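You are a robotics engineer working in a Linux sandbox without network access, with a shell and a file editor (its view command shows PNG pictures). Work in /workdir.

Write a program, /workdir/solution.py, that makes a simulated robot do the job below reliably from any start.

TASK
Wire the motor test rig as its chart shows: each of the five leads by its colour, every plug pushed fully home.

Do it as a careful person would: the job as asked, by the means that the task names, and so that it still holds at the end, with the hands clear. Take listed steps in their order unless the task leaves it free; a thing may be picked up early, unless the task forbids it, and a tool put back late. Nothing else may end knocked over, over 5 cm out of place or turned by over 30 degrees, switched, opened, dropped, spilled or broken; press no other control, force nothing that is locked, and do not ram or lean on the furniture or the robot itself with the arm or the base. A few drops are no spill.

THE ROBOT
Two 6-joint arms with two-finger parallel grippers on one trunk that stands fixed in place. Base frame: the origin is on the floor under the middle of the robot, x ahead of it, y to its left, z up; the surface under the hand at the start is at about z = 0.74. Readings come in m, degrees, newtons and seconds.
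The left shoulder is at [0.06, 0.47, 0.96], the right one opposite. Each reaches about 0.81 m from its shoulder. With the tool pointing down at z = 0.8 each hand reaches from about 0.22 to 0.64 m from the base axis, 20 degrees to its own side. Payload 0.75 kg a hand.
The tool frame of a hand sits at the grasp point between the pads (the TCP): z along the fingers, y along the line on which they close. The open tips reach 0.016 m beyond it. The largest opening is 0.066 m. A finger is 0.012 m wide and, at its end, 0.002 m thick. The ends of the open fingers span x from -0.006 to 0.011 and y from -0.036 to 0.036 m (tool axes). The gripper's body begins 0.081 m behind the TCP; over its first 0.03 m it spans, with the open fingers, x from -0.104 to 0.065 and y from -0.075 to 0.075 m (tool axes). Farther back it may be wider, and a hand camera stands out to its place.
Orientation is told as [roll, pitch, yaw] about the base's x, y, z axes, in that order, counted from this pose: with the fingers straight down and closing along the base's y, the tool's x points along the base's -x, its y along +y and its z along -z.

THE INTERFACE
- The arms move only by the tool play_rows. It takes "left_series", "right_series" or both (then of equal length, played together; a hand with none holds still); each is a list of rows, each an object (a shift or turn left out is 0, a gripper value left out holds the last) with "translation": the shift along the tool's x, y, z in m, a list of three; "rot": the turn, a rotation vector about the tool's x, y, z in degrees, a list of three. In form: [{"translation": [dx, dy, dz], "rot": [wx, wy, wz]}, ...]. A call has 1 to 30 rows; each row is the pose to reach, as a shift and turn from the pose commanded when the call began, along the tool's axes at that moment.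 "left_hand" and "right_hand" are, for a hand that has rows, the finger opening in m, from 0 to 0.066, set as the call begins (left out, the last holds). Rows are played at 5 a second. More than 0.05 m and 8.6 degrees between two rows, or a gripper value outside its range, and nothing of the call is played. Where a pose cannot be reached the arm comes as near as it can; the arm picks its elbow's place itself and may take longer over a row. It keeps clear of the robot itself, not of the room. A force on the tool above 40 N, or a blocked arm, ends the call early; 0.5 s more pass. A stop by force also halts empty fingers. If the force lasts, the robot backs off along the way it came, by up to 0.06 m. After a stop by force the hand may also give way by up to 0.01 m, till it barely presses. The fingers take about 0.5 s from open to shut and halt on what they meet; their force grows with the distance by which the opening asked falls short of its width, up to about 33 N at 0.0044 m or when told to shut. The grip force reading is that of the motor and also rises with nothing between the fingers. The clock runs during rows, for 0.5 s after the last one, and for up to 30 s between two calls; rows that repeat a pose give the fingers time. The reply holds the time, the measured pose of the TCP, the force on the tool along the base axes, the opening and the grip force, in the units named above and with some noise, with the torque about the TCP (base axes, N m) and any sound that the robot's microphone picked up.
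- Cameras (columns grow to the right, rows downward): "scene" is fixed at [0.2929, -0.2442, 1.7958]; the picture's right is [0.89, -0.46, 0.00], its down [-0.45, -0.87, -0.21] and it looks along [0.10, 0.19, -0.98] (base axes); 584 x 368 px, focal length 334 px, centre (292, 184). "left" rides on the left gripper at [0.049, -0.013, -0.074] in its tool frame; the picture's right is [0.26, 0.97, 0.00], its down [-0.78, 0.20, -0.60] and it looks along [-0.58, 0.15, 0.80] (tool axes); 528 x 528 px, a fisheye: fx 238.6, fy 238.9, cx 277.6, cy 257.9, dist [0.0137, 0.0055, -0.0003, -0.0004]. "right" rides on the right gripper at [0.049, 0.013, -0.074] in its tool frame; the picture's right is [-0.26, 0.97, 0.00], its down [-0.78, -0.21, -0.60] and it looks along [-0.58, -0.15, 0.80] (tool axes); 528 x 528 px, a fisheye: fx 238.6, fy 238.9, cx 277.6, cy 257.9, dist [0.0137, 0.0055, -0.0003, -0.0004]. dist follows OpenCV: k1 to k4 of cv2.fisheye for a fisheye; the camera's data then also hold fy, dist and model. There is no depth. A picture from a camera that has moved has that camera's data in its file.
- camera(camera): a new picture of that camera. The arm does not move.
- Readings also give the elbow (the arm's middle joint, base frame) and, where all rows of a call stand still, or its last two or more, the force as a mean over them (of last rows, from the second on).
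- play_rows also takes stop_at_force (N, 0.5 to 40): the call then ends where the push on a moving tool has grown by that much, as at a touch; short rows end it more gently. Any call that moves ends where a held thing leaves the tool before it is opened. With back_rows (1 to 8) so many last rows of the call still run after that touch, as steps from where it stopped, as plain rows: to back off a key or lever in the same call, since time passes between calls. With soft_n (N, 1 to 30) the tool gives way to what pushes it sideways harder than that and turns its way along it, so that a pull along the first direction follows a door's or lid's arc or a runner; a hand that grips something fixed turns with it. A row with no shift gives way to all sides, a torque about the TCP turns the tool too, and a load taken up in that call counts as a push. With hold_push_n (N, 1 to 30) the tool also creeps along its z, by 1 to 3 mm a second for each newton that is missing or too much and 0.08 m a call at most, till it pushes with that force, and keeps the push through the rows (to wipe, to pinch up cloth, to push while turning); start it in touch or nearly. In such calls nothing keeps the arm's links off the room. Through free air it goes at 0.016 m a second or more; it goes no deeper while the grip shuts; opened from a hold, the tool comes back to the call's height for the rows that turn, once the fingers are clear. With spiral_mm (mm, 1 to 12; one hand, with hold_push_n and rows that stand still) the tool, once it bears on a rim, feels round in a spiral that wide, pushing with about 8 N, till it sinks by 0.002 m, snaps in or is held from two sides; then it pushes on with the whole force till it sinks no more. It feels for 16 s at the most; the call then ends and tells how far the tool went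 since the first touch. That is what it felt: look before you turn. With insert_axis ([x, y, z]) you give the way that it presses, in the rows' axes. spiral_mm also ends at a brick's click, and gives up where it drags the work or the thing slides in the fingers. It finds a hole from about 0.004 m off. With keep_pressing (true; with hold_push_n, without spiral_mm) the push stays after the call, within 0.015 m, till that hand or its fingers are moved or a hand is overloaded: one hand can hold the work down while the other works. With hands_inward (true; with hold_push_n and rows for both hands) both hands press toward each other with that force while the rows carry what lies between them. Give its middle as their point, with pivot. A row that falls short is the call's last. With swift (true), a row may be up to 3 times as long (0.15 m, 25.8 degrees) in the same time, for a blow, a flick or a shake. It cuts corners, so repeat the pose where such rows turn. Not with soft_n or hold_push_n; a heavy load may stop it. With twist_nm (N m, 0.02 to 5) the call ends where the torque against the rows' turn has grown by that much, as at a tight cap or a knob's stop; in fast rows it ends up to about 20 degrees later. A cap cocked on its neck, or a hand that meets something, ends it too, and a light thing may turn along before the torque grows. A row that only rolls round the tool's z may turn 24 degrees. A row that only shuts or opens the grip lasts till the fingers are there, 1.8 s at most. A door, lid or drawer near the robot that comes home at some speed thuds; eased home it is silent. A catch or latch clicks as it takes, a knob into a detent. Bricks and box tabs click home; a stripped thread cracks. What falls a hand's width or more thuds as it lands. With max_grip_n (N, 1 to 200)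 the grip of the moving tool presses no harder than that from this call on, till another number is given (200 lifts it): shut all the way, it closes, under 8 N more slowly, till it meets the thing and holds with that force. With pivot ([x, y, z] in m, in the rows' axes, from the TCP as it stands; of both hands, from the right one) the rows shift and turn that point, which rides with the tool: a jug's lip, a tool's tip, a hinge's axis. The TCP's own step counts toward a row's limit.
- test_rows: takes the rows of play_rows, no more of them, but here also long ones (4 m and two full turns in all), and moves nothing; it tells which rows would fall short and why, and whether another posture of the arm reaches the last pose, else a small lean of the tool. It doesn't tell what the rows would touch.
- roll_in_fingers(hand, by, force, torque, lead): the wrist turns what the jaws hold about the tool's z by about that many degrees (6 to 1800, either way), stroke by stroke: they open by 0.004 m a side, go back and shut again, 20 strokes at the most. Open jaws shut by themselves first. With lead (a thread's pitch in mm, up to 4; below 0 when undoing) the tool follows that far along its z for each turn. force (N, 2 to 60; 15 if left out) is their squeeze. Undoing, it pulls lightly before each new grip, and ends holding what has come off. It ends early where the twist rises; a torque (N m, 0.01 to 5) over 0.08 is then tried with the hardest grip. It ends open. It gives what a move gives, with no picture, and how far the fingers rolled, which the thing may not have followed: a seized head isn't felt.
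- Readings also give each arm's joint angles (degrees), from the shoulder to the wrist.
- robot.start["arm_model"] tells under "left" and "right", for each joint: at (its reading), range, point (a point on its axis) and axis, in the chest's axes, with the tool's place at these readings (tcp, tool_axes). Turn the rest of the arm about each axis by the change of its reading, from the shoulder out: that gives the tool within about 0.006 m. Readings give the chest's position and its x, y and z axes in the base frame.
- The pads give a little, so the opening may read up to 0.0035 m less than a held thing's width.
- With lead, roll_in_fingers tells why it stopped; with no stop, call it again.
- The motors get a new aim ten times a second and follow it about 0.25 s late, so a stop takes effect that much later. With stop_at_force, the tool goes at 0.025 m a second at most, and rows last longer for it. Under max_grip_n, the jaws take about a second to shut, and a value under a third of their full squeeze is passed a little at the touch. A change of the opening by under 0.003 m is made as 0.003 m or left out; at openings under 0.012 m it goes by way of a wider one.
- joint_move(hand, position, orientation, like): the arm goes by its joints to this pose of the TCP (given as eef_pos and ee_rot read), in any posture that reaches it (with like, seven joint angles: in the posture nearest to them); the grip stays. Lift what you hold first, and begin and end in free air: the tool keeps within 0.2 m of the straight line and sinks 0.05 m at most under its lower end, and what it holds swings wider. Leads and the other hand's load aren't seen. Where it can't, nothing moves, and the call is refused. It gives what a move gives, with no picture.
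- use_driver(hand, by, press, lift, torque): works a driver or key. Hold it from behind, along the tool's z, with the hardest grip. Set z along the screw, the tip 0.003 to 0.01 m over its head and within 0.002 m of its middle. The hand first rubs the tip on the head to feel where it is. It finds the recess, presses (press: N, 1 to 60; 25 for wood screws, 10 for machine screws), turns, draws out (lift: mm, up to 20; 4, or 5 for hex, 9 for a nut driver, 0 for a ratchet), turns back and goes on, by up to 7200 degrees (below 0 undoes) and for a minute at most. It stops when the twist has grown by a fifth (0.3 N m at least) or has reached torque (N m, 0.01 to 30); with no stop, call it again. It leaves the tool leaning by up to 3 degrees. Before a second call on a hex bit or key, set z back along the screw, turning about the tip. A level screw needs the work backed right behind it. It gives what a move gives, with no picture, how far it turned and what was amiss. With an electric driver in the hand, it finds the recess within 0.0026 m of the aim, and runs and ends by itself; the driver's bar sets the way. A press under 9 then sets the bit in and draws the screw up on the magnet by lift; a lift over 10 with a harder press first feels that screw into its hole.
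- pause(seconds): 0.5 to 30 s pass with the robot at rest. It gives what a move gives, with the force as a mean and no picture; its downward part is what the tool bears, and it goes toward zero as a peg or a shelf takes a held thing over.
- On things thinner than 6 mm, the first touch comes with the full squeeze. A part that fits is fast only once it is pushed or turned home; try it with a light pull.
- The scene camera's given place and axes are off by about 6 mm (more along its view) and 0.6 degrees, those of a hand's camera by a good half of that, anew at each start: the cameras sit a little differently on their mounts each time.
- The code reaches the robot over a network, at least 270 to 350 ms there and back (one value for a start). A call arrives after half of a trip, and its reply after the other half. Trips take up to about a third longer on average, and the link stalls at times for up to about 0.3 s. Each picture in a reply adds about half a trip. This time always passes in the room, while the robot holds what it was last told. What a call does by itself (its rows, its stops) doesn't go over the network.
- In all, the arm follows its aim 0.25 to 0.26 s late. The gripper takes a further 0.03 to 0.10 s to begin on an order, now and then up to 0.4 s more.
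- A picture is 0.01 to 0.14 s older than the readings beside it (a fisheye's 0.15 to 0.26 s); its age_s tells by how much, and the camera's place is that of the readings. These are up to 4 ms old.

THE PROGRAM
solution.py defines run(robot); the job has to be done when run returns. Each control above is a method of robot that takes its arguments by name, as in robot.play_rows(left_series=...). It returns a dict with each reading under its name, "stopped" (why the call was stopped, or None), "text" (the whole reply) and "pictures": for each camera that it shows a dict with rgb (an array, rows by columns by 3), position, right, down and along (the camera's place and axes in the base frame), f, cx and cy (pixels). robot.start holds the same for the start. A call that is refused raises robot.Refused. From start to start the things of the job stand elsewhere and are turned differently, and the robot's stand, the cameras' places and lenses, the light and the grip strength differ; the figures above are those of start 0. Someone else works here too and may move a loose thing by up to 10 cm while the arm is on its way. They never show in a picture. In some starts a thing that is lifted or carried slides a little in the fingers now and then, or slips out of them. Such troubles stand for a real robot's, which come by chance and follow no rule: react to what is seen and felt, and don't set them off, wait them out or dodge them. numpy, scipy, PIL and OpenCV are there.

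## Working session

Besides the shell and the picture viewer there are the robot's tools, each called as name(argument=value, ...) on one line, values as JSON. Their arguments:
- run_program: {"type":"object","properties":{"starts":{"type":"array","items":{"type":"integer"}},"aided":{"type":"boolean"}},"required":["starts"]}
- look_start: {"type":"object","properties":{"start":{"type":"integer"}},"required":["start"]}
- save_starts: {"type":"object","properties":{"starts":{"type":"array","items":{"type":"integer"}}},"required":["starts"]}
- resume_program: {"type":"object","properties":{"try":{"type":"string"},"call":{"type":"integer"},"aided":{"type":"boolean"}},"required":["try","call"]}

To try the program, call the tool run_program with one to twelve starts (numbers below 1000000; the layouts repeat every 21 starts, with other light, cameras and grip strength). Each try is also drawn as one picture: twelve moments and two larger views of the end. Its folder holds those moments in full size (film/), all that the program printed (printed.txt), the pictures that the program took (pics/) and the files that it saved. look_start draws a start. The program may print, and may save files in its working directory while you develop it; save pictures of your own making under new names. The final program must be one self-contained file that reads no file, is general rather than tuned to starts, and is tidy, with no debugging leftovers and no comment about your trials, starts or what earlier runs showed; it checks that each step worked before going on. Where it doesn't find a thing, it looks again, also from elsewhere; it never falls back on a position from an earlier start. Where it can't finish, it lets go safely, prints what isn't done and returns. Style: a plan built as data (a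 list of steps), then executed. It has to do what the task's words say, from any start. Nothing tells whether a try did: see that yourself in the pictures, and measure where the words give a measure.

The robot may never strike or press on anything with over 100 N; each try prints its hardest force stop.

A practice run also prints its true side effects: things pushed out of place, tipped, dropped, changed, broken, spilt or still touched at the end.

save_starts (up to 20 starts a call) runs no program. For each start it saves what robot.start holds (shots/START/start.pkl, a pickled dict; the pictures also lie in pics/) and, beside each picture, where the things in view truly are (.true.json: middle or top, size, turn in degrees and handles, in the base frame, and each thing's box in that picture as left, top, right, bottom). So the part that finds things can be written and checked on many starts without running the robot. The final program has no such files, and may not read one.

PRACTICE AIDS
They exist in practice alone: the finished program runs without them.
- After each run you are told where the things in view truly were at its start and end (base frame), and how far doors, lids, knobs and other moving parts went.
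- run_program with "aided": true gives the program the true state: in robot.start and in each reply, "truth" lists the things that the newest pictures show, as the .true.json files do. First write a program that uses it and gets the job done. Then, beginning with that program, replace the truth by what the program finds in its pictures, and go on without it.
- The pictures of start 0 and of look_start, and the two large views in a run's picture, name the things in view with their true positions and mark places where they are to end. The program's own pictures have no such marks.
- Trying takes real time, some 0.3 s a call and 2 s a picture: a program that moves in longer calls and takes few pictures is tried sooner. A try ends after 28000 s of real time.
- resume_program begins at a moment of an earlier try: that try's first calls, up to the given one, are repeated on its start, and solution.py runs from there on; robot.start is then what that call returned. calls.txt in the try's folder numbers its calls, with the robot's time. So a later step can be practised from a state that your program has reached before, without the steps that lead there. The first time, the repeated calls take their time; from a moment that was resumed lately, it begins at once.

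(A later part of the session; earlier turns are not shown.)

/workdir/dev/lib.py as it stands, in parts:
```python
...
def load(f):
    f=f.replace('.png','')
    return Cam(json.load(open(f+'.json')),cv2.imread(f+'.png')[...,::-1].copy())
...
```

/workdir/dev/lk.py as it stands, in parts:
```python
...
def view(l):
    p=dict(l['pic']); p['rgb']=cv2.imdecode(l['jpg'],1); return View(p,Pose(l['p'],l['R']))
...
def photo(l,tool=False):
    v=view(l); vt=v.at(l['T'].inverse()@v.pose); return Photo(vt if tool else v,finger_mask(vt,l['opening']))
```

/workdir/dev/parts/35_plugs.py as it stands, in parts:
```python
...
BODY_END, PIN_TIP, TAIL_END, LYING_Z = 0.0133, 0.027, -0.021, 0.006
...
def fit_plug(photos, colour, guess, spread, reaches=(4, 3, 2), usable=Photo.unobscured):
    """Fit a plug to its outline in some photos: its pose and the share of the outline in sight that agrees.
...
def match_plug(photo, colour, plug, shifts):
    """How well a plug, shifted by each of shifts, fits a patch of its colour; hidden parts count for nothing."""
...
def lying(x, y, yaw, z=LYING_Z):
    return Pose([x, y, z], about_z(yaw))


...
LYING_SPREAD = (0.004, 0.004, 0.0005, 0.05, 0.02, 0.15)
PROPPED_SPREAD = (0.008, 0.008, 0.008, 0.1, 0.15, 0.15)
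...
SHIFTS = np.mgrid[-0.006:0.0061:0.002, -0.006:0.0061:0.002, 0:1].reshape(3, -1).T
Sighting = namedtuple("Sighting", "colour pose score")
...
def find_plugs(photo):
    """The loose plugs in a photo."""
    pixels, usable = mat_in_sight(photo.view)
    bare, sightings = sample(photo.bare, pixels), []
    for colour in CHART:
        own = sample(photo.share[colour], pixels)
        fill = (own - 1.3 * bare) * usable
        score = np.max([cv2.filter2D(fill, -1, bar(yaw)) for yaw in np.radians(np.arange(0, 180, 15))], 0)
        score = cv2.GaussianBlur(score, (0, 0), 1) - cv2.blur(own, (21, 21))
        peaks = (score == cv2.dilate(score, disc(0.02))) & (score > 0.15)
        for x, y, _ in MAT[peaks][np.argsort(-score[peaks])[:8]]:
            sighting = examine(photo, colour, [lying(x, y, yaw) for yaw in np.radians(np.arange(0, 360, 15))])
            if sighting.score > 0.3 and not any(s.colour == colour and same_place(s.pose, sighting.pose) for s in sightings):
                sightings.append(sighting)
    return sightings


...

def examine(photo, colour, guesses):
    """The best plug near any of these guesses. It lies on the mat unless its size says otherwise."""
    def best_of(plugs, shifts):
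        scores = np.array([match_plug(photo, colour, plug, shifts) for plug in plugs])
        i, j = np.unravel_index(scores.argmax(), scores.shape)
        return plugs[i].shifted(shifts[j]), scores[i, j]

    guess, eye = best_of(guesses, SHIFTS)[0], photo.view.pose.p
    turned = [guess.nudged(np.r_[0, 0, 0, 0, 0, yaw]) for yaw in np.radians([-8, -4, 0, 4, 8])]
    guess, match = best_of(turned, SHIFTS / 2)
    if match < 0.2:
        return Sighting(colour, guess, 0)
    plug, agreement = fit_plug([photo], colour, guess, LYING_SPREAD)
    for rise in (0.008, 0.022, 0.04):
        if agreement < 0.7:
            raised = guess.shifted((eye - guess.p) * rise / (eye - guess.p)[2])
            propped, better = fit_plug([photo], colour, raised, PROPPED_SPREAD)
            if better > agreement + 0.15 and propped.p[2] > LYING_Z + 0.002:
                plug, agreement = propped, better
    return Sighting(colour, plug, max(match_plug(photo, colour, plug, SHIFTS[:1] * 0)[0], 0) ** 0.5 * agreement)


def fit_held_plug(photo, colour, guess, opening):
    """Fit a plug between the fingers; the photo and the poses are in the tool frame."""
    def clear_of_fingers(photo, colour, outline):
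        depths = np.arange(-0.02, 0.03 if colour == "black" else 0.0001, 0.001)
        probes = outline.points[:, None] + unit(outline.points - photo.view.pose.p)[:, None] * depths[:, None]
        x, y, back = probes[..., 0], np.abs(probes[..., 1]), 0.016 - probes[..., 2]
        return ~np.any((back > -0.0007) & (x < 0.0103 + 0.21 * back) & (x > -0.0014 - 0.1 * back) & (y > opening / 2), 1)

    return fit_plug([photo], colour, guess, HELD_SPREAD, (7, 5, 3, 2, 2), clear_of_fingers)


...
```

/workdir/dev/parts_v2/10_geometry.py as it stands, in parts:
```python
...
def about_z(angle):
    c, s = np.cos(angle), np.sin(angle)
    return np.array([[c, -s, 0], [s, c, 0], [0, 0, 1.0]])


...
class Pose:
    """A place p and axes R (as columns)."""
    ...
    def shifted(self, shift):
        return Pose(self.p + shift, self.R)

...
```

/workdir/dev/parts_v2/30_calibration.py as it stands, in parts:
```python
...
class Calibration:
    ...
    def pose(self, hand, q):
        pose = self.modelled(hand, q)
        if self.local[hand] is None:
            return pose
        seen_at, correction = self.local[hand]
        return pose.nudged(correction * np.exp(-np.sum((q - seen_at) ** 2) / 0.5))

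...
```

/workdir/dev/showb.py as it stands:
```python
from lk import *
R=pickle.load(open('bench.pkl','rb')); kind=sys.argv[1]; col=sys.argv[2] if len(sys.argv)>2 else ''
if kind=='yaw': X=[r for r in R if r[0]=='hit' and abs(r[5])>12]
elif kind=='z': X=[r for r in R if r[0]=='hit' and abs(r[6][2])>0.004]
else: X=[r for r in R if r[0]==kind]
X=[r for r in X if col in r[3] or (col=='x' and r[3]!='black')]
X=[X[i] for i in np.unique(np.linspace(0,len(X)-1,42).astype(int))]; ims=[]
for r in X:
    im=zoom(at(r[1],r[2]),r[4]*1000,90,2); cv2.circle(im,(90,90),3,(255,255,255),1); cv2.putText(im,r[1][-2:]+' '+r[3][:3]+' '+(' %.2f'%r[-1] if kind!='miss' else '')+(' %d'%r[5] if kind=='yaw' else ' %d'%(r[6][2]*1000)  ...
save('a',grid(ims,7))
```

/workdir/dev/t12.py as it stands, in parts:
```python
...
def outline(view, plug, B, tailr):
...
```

View /workdir/v/a.png

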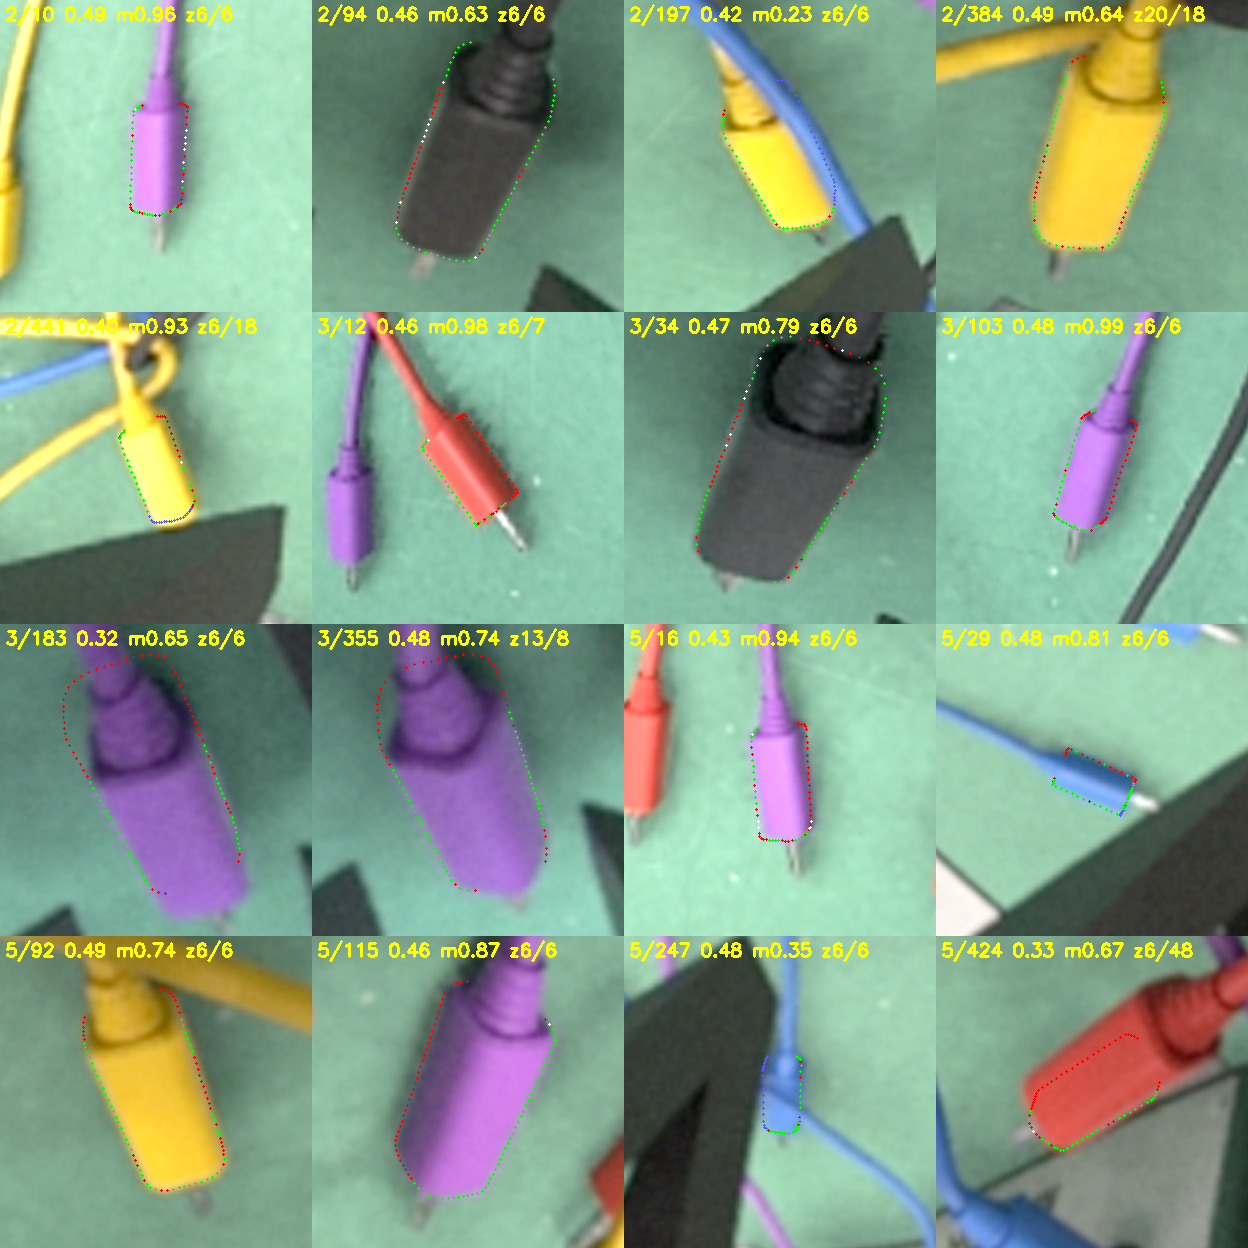

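```bash
cd /workdir/dev; python - <<'E'
f='parts/35_plugs.py'; s=open(f).read()
a=s.index('def examine'); b=s.index('def fit_held_plug')
s=s[:a]+'''def best_match(photo, colour, plug, yaws, shifts):
    """The best of a plug's poses when it is turned and shifted: (match, pose)."""
    plugs = [Pose(plug.p, about_z(yaw) @ plug.R) for yaw in np.radians(yaws)]
    scores = np.array([match_plug(photo, colour, turned, shifts) for turned in plugs])
    i, j = np.unravel_index(scores.argmax(), scores.shape)
    return scores[i, j], plugs[i].shifted(shifts[j])


def examine(photo, colour, guess, spread):
    """The plug that shows near a guess, scored by its patch of colour and by its outline."""
    guess = best_match(photo, colour, guess, (-10, -5, 0, 5, 10), SHIFTS * 0.7)[1]
    plug, agreement = fit_plug([photo], colour, guess, spread)
    return Sighting(colour, plug, max(best_match(photo, colour, plug, [0], 0 * SHIFTS[:1])[0], 0) ** 0.5 * agreement)


def plug_near(photo, colour, x, y):
    """The likeliest plug at a spot of the mat, or above it on the line of sight, propped up by leads."""
    match, guess = best_match(photo, colour, lying(x, y, 0), range(0, 360, 15), SHIFTS)
    if match < 0.15:
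        return Sighting(colour, guess, 0)
    best, eye = None, photo.view.pose.p
    for rise in (0, 0.009, 0.023, 0.04):
        raised = guess.shifted((eye - guess.p) * rise / (eye - guess.p)[2])
        start = best_match(photo, colour, raised, (-12, 0, 12, 168, 180, 192), SHIFTS * 1.3)[1]
        sighting = examine(photo, colour, start, PROPPED_SPREAD if rise else LYING_SPREAD)
        if not rise or (sighting.score > best.score + 0.15 and sighting.pose.p[2] > LYING_Z + 0.003):
            best = sighting
        if best.score > 0.6:
            break
    return best


'''+s[b:]
s=s.replace('''            sighting = examine(photo, colour, [lying(x, y, yaw) for yaw in np.radians(np.arange(0, 360, 15))])
            if sighting.score > 0.3 and''','''            sighting = plug_near(photo, colour, x, y)
            if sighting.score > 0.4 and''')
open(f,'w').write(s)
E
OMP_NUM_THREADS=1 python bench.py; python - <<'E'
import pickle,numpy as np
R=pickle.load(open('/workdir/dev/bench.pkl','rb'))
for k in ('hit','false'): print(k,np.histogram([r[-1] for r in R if r[0]==k],np.arange(0.3,1.01,0.1))[0])
print([(r[1][-1],r[2],r[3],int(r[4][2]*1000),int(r[6][2]*1000)) for r in R if r[0]=='hit' and abs(r[6][2])>0.004])
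print([(r[1][-1],r[2],r[3],int(r[5])) for r in R if r[0]=='hit' and abs(r[5])>10])
E
python showb.py miss
```

```text
292 looks; s each 0.59
red hit 46 miss 10 false 1 yaw med 0.6 >10: 1 >90: 0 z err>4: 9
yellow hit 66 miss 24 false 1 yaw med 1.0 >10: 3 >90: 1 z err>4: 5
black hit 60 miss 3 false 0 yaw med 0.5 >10: 9 >90: 9 z err>4: 0
blue hit 38 miss 2 false 0 yaw med 0.8 >10: 0 >90: 0 z err>4: 0
purple hit 49 miss 6 false 0 yaw med 1.1 >10: 3 >90: 3 z err>4: 9
hit [ 0 58 64 44 33 47 13]
false [0 2 0 0 0 0 0]
[('2', 359, 'yellow', 18, 4), ('2', 391, 'yellow', 18, -6), ('2', 441, 'yellow', 18, -11), ('2', 457, 'yellow', 18, 10), ('3', 26, 'yellow', 6, 17), ('3', 179, 'purple', 8, 5), ('3', 226, 'purple', 10, -4), ('3', 297, 'purple', 8, 7), ('3', 299, 'purple', 8, 6), ('3', 311, 'purple', 8, 5), ('3', 321, 'purple', 8, 6), ('3', 323, 'purple', 8, 7), ('3', 341, 'purple', 8, 4), ('3', 355, 'purple', 8, 4), ('5', 160, 'red', 7, 4), ('5', 203, 'red', 47, -19), ('5', 241, 'red', 47, -21), ('5', 251, 'red', 47, -25), ('5', 297, 'red', 47, -22), ('5', 397, 'red', 47, -15), ('5', 399, 'red', 47, -8), ('5', 403, 'red', 47, -22), ('5', 424, 'red', 48, -12)]
[('2', 168, 'yellow', 179), ('2', 197, 'purple', 179), ('2', 199, 'purple', -179), ('2', 201, 'purple', 179), ('2', 359, 'black', -175), ('2', 391, 'yellow', -12), ('2', 398, 'black', -175), ('2', 441, 'yellow', -10), ('2', 441, 'black', -175), ('2', 479, 'black', -174), ('3', 34, 'black', -179), ('3', 103, 'black', -179), ('3', 151, 'black', -179), ('3', 374, 'black', 153), ('3', 376, 'black', 153), ('5', 334, 'red', 18)]
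```

View /workdir/v/a.png

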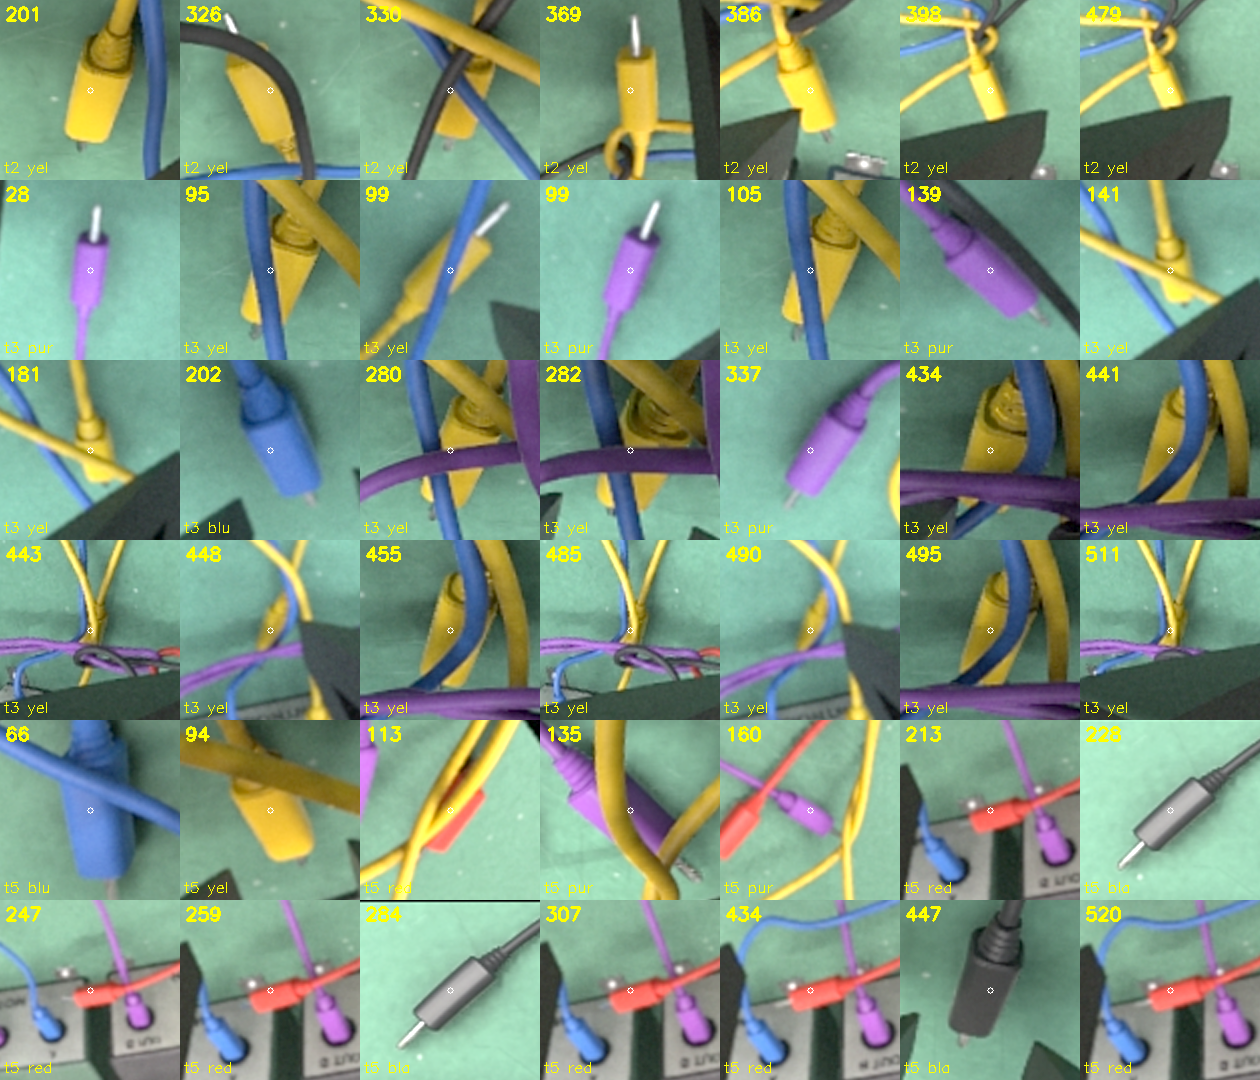

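```bash
cd /workdir; ls dev dev/parts; wc -l dev/parts/* dev/logger.py; cat dev/mk.sh; cat dev/parts/00* dev/parts/10*
```

```text
dev:
__pycache__
ba.pkl
ba.py
bench.pkl
bench.py
brief.sh
core.py
exp6.py
exp7.py
fing.py
geo.py
inhand.pkl
kinfit.py
lib.py
lk.py
loc.pkl
logger.py
mk.sh
mos.npy
parts
parts_v1
parts_v2
scale.py
showb.py
spy.py
stiff.py
t1.py
t10.py
t11.py
t12.py
t13.py
t14.py
t15.py
t16.py
t17.py
t18.py
t19.py
t2.py
t20.py
t21.py
t22.py
t23.py
t24.py
t25.py
t26.py
t3.py
t4.py
t5.py
t6.py
t7.py
t8.py
t9.py
t_cal.py

dev/parts:
00_head.py
10_geometry.py
20_kinematics.py
30_calibration.py
35_plugs.py
40_arm.py
50_job.py
   34 dev/parts/00_head.py
  135 dev/parts/10_geometry.py
   84 dev/parts/20_kinematics.py
  245 dev/parts/30_calibration.py
  254 dev/parts/35_plugs.py
  192 dev/parts/40_arm.py
  463 dev/parts/50_job.py
   72 dev/logger.py
 1479 total
#!/bin/bash
cd /workdir/dev; cat parts/*.py > ../solution.py
[ "$1" = final ] || cat logger.py >> ../solution.py
python -m py_compile ../solution.py && wc -l ../solution.py; rm -rf ../__pycache__
"""Wire the motor test rig: five leads, ten plugs, thirteen sockets in a row.

Everything is reckoned in the rig's frame: the origin lies on the mat under the middle of the
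face plates, x points into the rig, y to the left and z up. The hand cameras find that frame
and, with each picture of the rig, calibrate the soft arms against it.
"""
from collections import Counter, deque, namedtuple

import cv2
import numpy as np
from scipy.ndimage import gaussian_filter, map_coordinates
from scipy.spatial.transform import Rotation

HANDS = ("left", "right")
SIDE = {"left": 1, "right": -1}

# The chart: which two sockets each lead joins.
CHART = {"red": ("SUPPLY PLUS", "AMMETER 10 A"),
         "yellow": ("AMMETER COM", "CONTROLLER POWER"),
         "black": ("SUPPLY MINUS", "CONTROLLER GND"),
         "blue": ("CONTROLLER OUT A", "MOTOR A"),
         "purple": ("CONTROLLER OUT B", "MOTOR B")}

# The rig's front, from left to right.
SOCKETS = ("SUPPLY EARTH", "SUPPLY MINUS", "SUPPLY PLUS", "AMMETER 10 A", "AMMETER mA", "AMMETER COM",
           "CONTROLLER GND", "CONTROLLER POWER", "CONTROLLER OUT A", "CONTROLLER OUT B",
           "MOTOR A", "MOTOR B", "MOTOR TACHO")
WIRING = {SOCKETS.index(name): colour for colour, names in CHART.items() for name in names}
SOCKET_Y = (303 - np.array([0, 48, 96, 163, 207, 251, 316, 360, 404, 448, 514, 560, 606])) / 1000
SOCKET_X, SOCKET_Z, SOCKET_RADIUS = -0.0009, 0.048, 0.0107
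HOLE_Z, RED_SOCKET = 0.0484, 2
FRAMED_PLATES = ((0.1623, 0.0297), (0.0084, -0.1664), (-0.1877, -0.3262))
PLATE_Z = (0.005, 0.0741)


# ---------------------------------------------------------------- geometry

def turn(rotvec):
    return cv2.Rodrigues(np.asarray(rotvec, float))[0]


def turn_of(matrix):
    return Rotation.from_matrix(matrix).as_rotvec()


def about_x(angle):
    c, s = np.cos(angle), np.sin(angle)
    return np.array([[1, 0, 0], [0, c, -s], [0, s, c]])


def about_y(angle):
    c, s = np.cos(angle), np.sin(angle)
    return np.array([[c, 0, s], [0, 1, 0], [-s, 0, c]])


def about_z(angle):
    c, s = np.cos(angle), np.sin(angle)
    return np.array([[c, -s, 0], [s, c, 0], [0, 0, 1.0]])


def unit(vectors):
    return vectors / (np.linalg.norm(vectors, axis=-1, keepdims=True) + 1e-12)


def wrap(angle):
    return (angle + np.pi) % (2 * np.pi) - np.pi


class Pose:
    """A place p and axes R (as columns)."""

    def __init__(self, p, R):
        self.p, self.R = np.asarray(p, float), R

    def __matmul__(self, other):
        return Pose(self.p + self.R @ other.p, self.R @ other.R)

    def inverse(self):
        return Pose(-self.R.T @ self.p, self.R.T)

    def apply(self, points):
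        return self.p + np.asarray(points) @ self.R.T

    def shifted(self, shift):
        return Pose(self.p + shift, self.R)

    def nudged(self, step):
        """Shifted by step[:3] and turned about its own place by the rotation vector step[3:]."""
        return Pose(self.p + step[:3], turn(step[3:6]) @ self.R)

    def step_to(self, other):
        return np.r_[other.p - self.p, turn_of(other.R @ self.R.T)]


class View:
    """A picture, its lens and the pose of its camera."""

    def __init__(self, picture, pose=None):
        self.picture, self.rgb = picture, picture["rgb"]
        self.focal = np.array([picture["f"], picture.get("fy", picture["f"])])
        self.centre = np.array([picture["cx"], picture["cy"]])
        self.dist = picture.get("dist")
        if pose is None:
            u, _, vt = np.linalg.svd(np.array([picture["right"], picture["down"], picture["along"]]).T)
            pose = Pose(picture["position"], u @ vt)
        self.pose = pose

    def at(self, pose):
        return View(self.picture, pose)

    def project(self, points):
        q = (np.asarray(points) - self.pose.p) @ self.pose.R
        if self.dist is None:
            return q[..., :2] / np.maximum(q[..., 2:], 1e-3) * self.focal + self.centre
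        radius = np.hypot(q[..., 0], q[..., 1]) + 1e-12
        angle = np.arctan2(radius, q[..., 2])
        k, a2 = self.dist, angle * angle
        bent = angle * (1 + a2 * (k[0] + a2 * (k[1] + a2 * (k[2] + a2 * k[3]))))
        return q[..., :2] * (bent / radius)[..., None] * self.focal + self.centre

    def covers(self, pixels):
        size = np.array(self.rgb.shape[1::-1])
        inside = np.all((pixels > 3) & (pixels < size - 4), axis=-1)
        if self.dist is None:
            return inside
        return inside & (np.linalg.norm(pixels - self.centre, axis=-1) < 1.1 * self.focal[0])


def sample(image, pixels):
    pixels = pixels.astype(np.float32)
    return cv2.remap(image, pixels[..., 0], pixels[..., 1], cv2.INTER_LINEAR)


Outline = namedtuple("Outline", "points along lighter")


def find_edges(view, image, outline, reach):
    """Seek a dark-to-light edge within reach pixels of each outline point: found, pixel, normal."""
    pixels = view.project(outline.points)
    tangent = unit(view.project(outline.points + 1e-4 * unit(outline.along)) - pixels)
    normal = np.stack([-tangent[:, 1], tangent[:, 0]], 1)
    spread = ((view.project(outline.points + 1e-4 * unit(outline.lighter)) - pixels) * normal).sum(1)
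    normal *= np.where(spread < 0, -1, 1)[:, None]
    offsets = np.arange(-reach - 1.5, reach + 1.6, 0.5)
    probes = (pixels[:, None, None] + offsets[None, :, None, None] * normal[:, None, None]
              + np.array([-1, 0, 1])[None, None, :, None] * tangent[:, None, None])
    profile = map_coordinates(image, [probes[..., 1], probes[..., 0]], order=1).mean(2)
    contrast = (profile[:, 4:] - profile[:, :-4]) / (profile[:, 4:] + profile[:, :-4] + 12)
    slope, offsets = profile[:, 3:-1] - profile[:, 1:-3], offsets[2:-2]
    best = 1 + np.argmax((slope * (contrast > 0.1) * (1 - 0.4 * (offsets / reach) ** 2))[:, 1:-1], 1)
    rows = np.arange(len(pixels))
    before, peak, after = (slope[rows, best + k] for k in (-1, 0, 1))
    offset = offsets[best] + 0.5 * np.clip(0.5 * (before - after) / np.minimum(before - 2 * peak + after, -1e-3), -1, 1)
    found = ((contrast[rows, best] > 0.1) & (peak >= np.maximum(before, after))
             & (np.abs(spread) > 0.045) & view.covers(pixels))
    return found, pixels + offset[:, None] * normal, normal


def robust_fit(residuals, start, mean, prior, scale, rounds=4):
    """Gauss-Newton with Cauchy weights and a Gaussian prior: estimate, data's information, residuals."""
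    x = np.array(start, float)
    for _ in range(rounds):
        r = residuals(x)
        jacobian = np.stack([(residuals(x + 1e-6 * e) - r) / 1e-6 for e in np.eye(len(x))], 1)
        weighted = jacobian.T / (scale ** 2 + r ** 2)
        information = weighted @ jacobian
        x = x - np.linalg.solve(information + prior, weighted @ r + prior @ (x - mean))
    return x, information, residuals(x)
```

```bash
cd /workdir; cat dev/parts/35_plugs.py
```

```text
# ---------------------------------------------------------------- seeing the plugs

# A plug's frame: the origin in the middle of its body, x toward the pin.
BODY_END, PIN_TIP, TAIL_END, LYING_Z = 0.0133, 0.027, -0.021, 0.006
PIN_LENGTH = PIN_TIP - BODY_END

# Hues as (log red/green, log blue/green) against the mat's, and the mix of channels that shows each lead best.
HUES = {"red": (1.35, 0.08), "yellow": (0.55, -0.75), "blue": (-0.08, 0.7), "purple": (0.9, 0.9),
        "mat": (0, 0), "grey": (0.42, 0.18), "steel": (0.2, 0.36)}
TINTS = {"red": (1, -1, 0), "yellow": (0.6, 0.4, -1), "blue": (-0.3, -0.7, 1), "purple": (0.3, -1, 0.7),
         "black": (0, -1, 0)}


def plug_body():
    """The front and back rims of the body, a square with rounded corners."""
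    angles = np.arange(48) * np.pi / 24
    section = np.stack([np.cos(angles), np.sin(angles)], 1)
    section *= 0.006 / np.linalg.norm(section, 3.6, axis=1, keepdims=True)
    return np.vstack([np.c_[np.full(48, x), section] for x in (BODY_END, -BODY_END)])


PLUG_BODY = plug_body()


def finger_mask(view, opening):
    """The pixels that the fingers take up; the view is in the tool frame."""
    mask, back = np.zeros(view.rgb.shape[:2], np.uint8), np.linspace(0, 0.08, 9)
    blade = np.vstack([np.c_[x, y, 0.016 - back] for x in (0.0096 + 0.21 * back, -0.0007 - 0.1 * back)
                       for y in (0 * back, 0.0016 + 0.43 * back)])
    root = np.mgrid[-0.01:0.0281:0.019, 0.01:0.0461:0.012, -0.07:-0.0399:0.015].reshape(3, -1).T
    for side in (1, -1):
        for part in (blade, root):
            corners = view.project((part + [0, opening / 2, 0]) * [1, side, 1])
            cv2.fillConvexPoly(mask, cv2.convexHull(corners.round().astype(np.int32)), 1)
    return cv2.dilate(mask, np.ones((5, 5))).astype(np.float32)


class Photo:
    """A view, and how much each pixel shows of each lead, of the fingers and of the bare background."""

    def __init__(self, view, fingers):
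        self.view, self.fingers = view, fingers
        rgb = cv2.GaussianBlur(view.rgb.astype(np.float32), (0, 0), 0.6)
        green = (rgb[..., 1] > 1.25 * rgb[..., 0] + 3) & (rgb[..., 1] > rgb[..., 2]) & (fingers == 0)
        mat = np.median(rgb[green], 0) if green.sum() > 500 else np.float32([85, 130, 103])
        self.level = (rgb + 8) / (mat + 8)
        hue = np.log(self.level[..., ::2] / self.level[..., 1:2])
        near = {name: np.exp(-np.linalg.norm(hue - np.float32(h), axis=2) / 0.06) for name, h in HUES.items()}
        total = sum(near.values()) + 1e-30
        self.share = {name: near[name] / total * (1 - fingers) for name in CHART if name in near}
        weight = np.float32(green) + 1e-4
        around = cv2.GaussianBlur(self.level[..., 1] * weight, (0, 0), 10) / cv2.GaussianBlur(weight, (0, 0), 10)
        darker_than = 0.66 + 0.3 * near["grey"] / total
        dark = np.clip((darker_than - self.level[..., 1] / np.maximum(around, 0.35)) / 0.16, 0, 1)
        self.share["black"] = dark * (1 - fingers - sum(self.share.values()))
        self.leads = sum(self.share.values())
        self.bare = 1 - fingers - self.leads
        self.mat = self.bare * near["mat"] / total

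    def edge_image(self, colour, inside):
        """Dark where this colour is, scaled by those of some pixels that show it."""
        tint = self.level @ np.float32(TINTS[colour])
        own = np.average(sample(tint, inside[None]), weights=sample(self.share[colour], inside[None]) + 1e-3)
        span = -own if colour == "black" else own
        return np.clip(30 + 100 * (own - tint) / max(span, 0.1), 0, None)

    def unobscured(self, colour, outline):
        """Which points of an outline have neither a finger nor a lead of another colour at them."""
        others = self.fingers + sum(self.share[c] for c in CHART if c not in (colour, "black"))
        across = np.array([-0.001, 0, 0.001])[:, None, None] * unit(outline.lighter)
        return sample(others, self.view.project(outline.points + across)).max(0) < 0.5


def plug_outline(view, plug):
    """The body's silhouette in the plug's frame, without the part that the tail hides."""
    eye, pixels = plug.inverse().apply(view.pose.p), view.project(plug.apply(PLUG_BODY))
    hull = cv2.convexHull(pixels.astype(np.float32), returnPoints=False)[:, 0]
    starts, along = PLUG_BODY[hull], PLUG_BODY[np.roll(hull, -1)] - PLUG_BODY[hull]
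    counts = np.maximum(np.linalg.norm(pixels[np.roll(hull, -1)] - pixels[hull], axis=1) // 1.5, 1).astype(int)
    fractions = np.concatenate([(np.arange(count) + 0.5) / count for count in counts])
    along = np.repeat(along, counts, 0)
    points = np.repeat(starts, counts, 0) + fractions[:, None] * along
    outward = np.cross(along, points - eye)
    outward *= np.sign((outward * points).sum(1))[:, None]
    tail = np.linspace([-BODY_END - 0.001, 0, 0], [TAIL_END - 0.007, 0, 0], 12)
    clear = np.linalg.norm(np.cross(tail - eye, unit(points - eye)[:, None]), axis=2).min(1) > 0.0045
    return Outline(points[clear], along[clear], outward[clear])


def fit_plug(photos, colour, guess, spread, reaches=(4, 3, 2), usable=Photo.unobscured):
    """Fit a plug to its outline in some photos: its pose and the share of the outline in sight that agrees.

    spread tells how far it may lie from the guess, along and about its own axes. A seventh
    unknown is the fraction of a pixel by which its colour bleeds outward.
    """
    def moved(step):
        return guess @ Pose(step[:3], turn(step[3:6]))

    inside = guess.apply(np.linspace([-0.008, 0, 0.003], [0.008, 0, 0.003], 15))
    images = [photo.edge_image(colour, photo.view.project(inside)) for photo in photos]
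    step, prior = np.zeros(7), np.diag(np.r_[spread, 0.15] ** -2)
    for reach in reaches:
        plug, edges, sought = moved(step), [], 0
        for photo, image in zip(photos, images):
            points, along, outward = plug_outline(photo.view, plug)
            placed = Outline(plug.apply(points), along @ plug.R.T, outward @ plug.R.T)
            found, pixels, normals = find_edges(photo.view, image, placed, reach)
            wanted = usable(photo, colour, placed)
            found, sought = found & wanted, sought + max(wanted.sum(), 0.4 * len(points))
            edges.append((photo.view, points[found], pixels[found], normals[found]))

        def misses(x):
            return x[6] + np.concatenate([((view.project(moved(x).apply(points)) - pixels) * normals).sum(1)
                                          for view, points, pixels, normals in edges])

        step, _, left_over = robust_fit(misses, step, 0, prior, 0.25 * reach, rounds=3)
    return moved(step), np.sum(np.abs(left_over) < 0.7) / max(sought, 1)


def match_plug(photo, colour, plug, shifts):
    """How well a plug, shifted by each of shifts, fits a patch of its colour; hidden parts count for nothing."""
    points, _, outward = (column[::2] for column in plug_outline(photo.view, plug))
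    inner, outer = np.vstack([points - 0.0018 * unit(outward), points * [0.8, 0.2, 0.2]]), points + 0.0025 * unit(outward)
    tail = np.linspace([-BODY_END - 0.003, 0, 0], [TAIL_END - 0.005, 0, 0], 6)
    nose = np.array([[BODY_END + x, y, -0.003] for x in (0.009, 0.012) for y in (-0.004, 0, 0.004)])

    def mean(image, places):
        return sample(image, photo.view.project(plug.apply(places) + shifts[:, None])).mean(1)

    own = photo.share[colour]
    fill = own - 1.3 * photo.bare
    score = 0.75 * mean(fill, inner) + 0.25 * mean(fill, tail) - 0.7 * mean(own, outer) - 0.4 * mean(own, nose)
    return score - np.maximum(0.65 - mean(photo.mat, outer), 0) * 1.5 if colour == "black" else score


def lying(x, y, yaw, z=LYING_Z):
    return Pose([x, y, z], about_z(yaw))


def heading(plug):
    return np.arctan2(plug.R[1, 0], plug.R[0, 0])


MAT_CELL = 0.002
MAT = np.stack(np.meshgrid(np.arange(-0.37, -0.004, MAT_CELL), np.arange(-0.56, 0.56, MAT_CELL), [LYING_Z],
                           indexing="ij"), -1)[:, :, 0]
LYING_SPREAD = (0.004, 0.004, 0.0005, 0.05, 0.02, 0.15)
PROPPED_SPREAD = (0.008, 0.008, 0.008, 0.1, 0.15, 0.15)
CLOSE_SPREAD = (0.004, 0.004, 0.002, 0.1, 0.08, 0.1)
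HELD_SPREAD = (0.0012, 0.0004, 0.001, 0.005, 0.09, 0.005)
SEATED_SPREAD = (0.003, 0.0008, 0.0006, 0.2, 0.02, 0.02)
SHIFTS = np.mgrid[-0.006:0.0061:0.002, -0.006:0.0061:0.002, 0:1].reshape(3, -1).T
Sighting = namedtuple("Sighting", "colour pose score")


def mat_cell(plug):
    return tuple(np.clip((plug.p[:2] - MAT[0, 0, :2]) / MAT_CELL, 0, np.array(MAT.shape[:2]) - 1).astype(int))


def disc(diameter):
    size = int(round(diameter / MAT_CELL)) | 1
    return cv2.getStructuringElement(cv2.MORPH_ELLIPSE, (size, size))


def bar(yaw):
    """A filter the size of a plug's body, on the mat's cells."""
    along, across = np.tensordot(about_z(-yaw)[:2, :2], np.mgrid[-6:7, -6:7] * MAT_CELL, 1)
    inside = np.float32((np.abs(along) < 0.012) & (np.abs(across) < 0.005))
    return inside / inside.sum()


def mat_in_sight(view):
    """The pixels of the mat's cells, and which of these are in the picture and not seen too aslant."""
    pixels, offset = view.project(MAT), MAT - view.pose.p
    return pixels, view.covers(pixels) & (np.hypot(offset[..., 0], offset[..., 1]) < -1.9 * offset[..., 2])


def find_plugs(photo):
    """The loose plugs in a photo."""
    pixels, usable = mat_in_sight(photo.view)
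    bare, sightings = sample(photo.bare, pixels), []
    for colour in CHART:
        own = sample(photo.share[colour], pixels)
        fill = (own - 1.3 * bare) * usable
        score = np.max([cv2.filter2D(fill, -1, bar(yaw)) for yaw in np.radians(np.arange(0, 180, 15))], 0)
        score = cv2.GaussianBlur(score, (0, 0), 1) - cv2.blur(own, (21, 21))
        peaks = (score == cv2.dilate(score, disc(0.02))) & (score > 0.15)
        for x, y, _ in MAT[peaks][np.argsort(-score[peaks])[:8]]:
            sighting = plug_near(photo, colour, x, y)
            if sighting.score > 0.4 and not any(s.colour == colour and same_place(s.pose, sighting.pose) for s in sightings):
                sightings.append(sighting)
    return sightings


def same_place(plug, other):
    return np.linalg.norm(plug.p - other.p) < 0.015


def best_match(photo, colour, plug, yaws, shifts):
    """The best of a plug's poses when it is turned and shifted: (match, pose)."""
    plugs = [Pose(plug.p, about_z(yaw) @ plug.R) for yaw in np.radians(yaws)]
    scores = np.array([match_plug(photo, colour, turned, shifts) for turned in plugs])
    i, j = np.unravel_index(scores.argmax(), scores.shape)
    return scores[i, j], plugs[i].shifted(shifts[j])


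def examine(photo, colour, guess, spread):
    """The plug that shows near a guess, scored by its patch of colour and by its outline."""
    guess = best_match(photo, colour, guess, (-10, -5, 0, 5, 10), SHIFTS * 0.7)[1]
    plug, agreement = fit_plug([photo], colour, guess, spread)
    return Sighting(colour, plug, max(best_match(photo, colour, plug, [0], 0 * SHIFTS[:1])[0], 0) ** 0.5 * agreement)


def plug_near(photo, colour, x, y):
    """The likeliest plug at a spot of the mat, or above it on the line of sight, propped up by leads."""
    match, guess = best_match(photo, colour, lying(x, y, 0), range(0, 360, 15), SHIFTS)
    if match < 0.15:
        return Sighting(colour, guess, 0)
    best, eye = None, photo.view.pose.p
    for rise in (0, 0.009, 0.023, 0.04):
        raised = guess.shifted((eye - guess.p) * rise / (eye - guess.p)[2])
        start = best_match(photo, colour, raised, (-12, 0, 12, 168, 180, 192), SHIFTS * 1.3)[1]
        sighting = examine(photo, colour, start, PROPPED_SPREAD if rise else LYING_SPREAD)
        if not rise or (sighting.score > best.score + 0.15 and sighting.pose.p[2] > LYING_Z + 0.003):
            best = sighting
        if best.score > 0.6:
            break
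    return best


def fit_held_plug(photo, colour, guess, opening):
    """Fit a plug between the fingers; the photo and the poses are in the tool frame."""
    def clear_of_fingers(photo, colour, outline):
        depths = np.arange(-0.02, 0.03 if colour == "black" else 0.0001, 0.001)
        probes = outline.points[:, None] + unit(outline.points - photo.view.pose.p)[:, None] * depths[:, None]
        x, y, back = probes[..., 0], np.abs(probes[..., 1]), 0.016 - probes[..., 2]
        return ~np.any((back > -0.0007) & (x < 0.0103 + 0.21 * back) & (x > -0.0014 - 0.1 * back) & (y > opening / 2), 1)

    return fit_plug([photo], colour, guess, HELD_SPREAD, (7, 5, 3, 2, 2), clear_of_fingers)


def plug_at(socket, depth, roll=0.0):
    """A plug in line with a socket, its pin this deep inside."""
    return Pose([SOCKET_X - PIN_TIP + depth, SOCKET_Y[socket], HOLE_Z], about_x(roll))


def pin_depth(photo, socket):
    """How deep a plug of the chart's colour sits in a socket; None if none shows there."""
    colour, depths = WIRING[socket], np.arange(0.003, PIN_LENGTH + 0.002, 0.001)
    scores = match_plug(photo, colour, plug_at(socket, 0), depths[:, None] * [1, 0, 0])
    plug, agreement = fit_plug([photo], colour, plug_at(socket, depths[scores.argmax()]), SEATED_SPREAD)
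    return plug.p[0] + PIN_TIP - SOCKET_X if scores.max() > 0.3 and agreement > 0.25 else None
```

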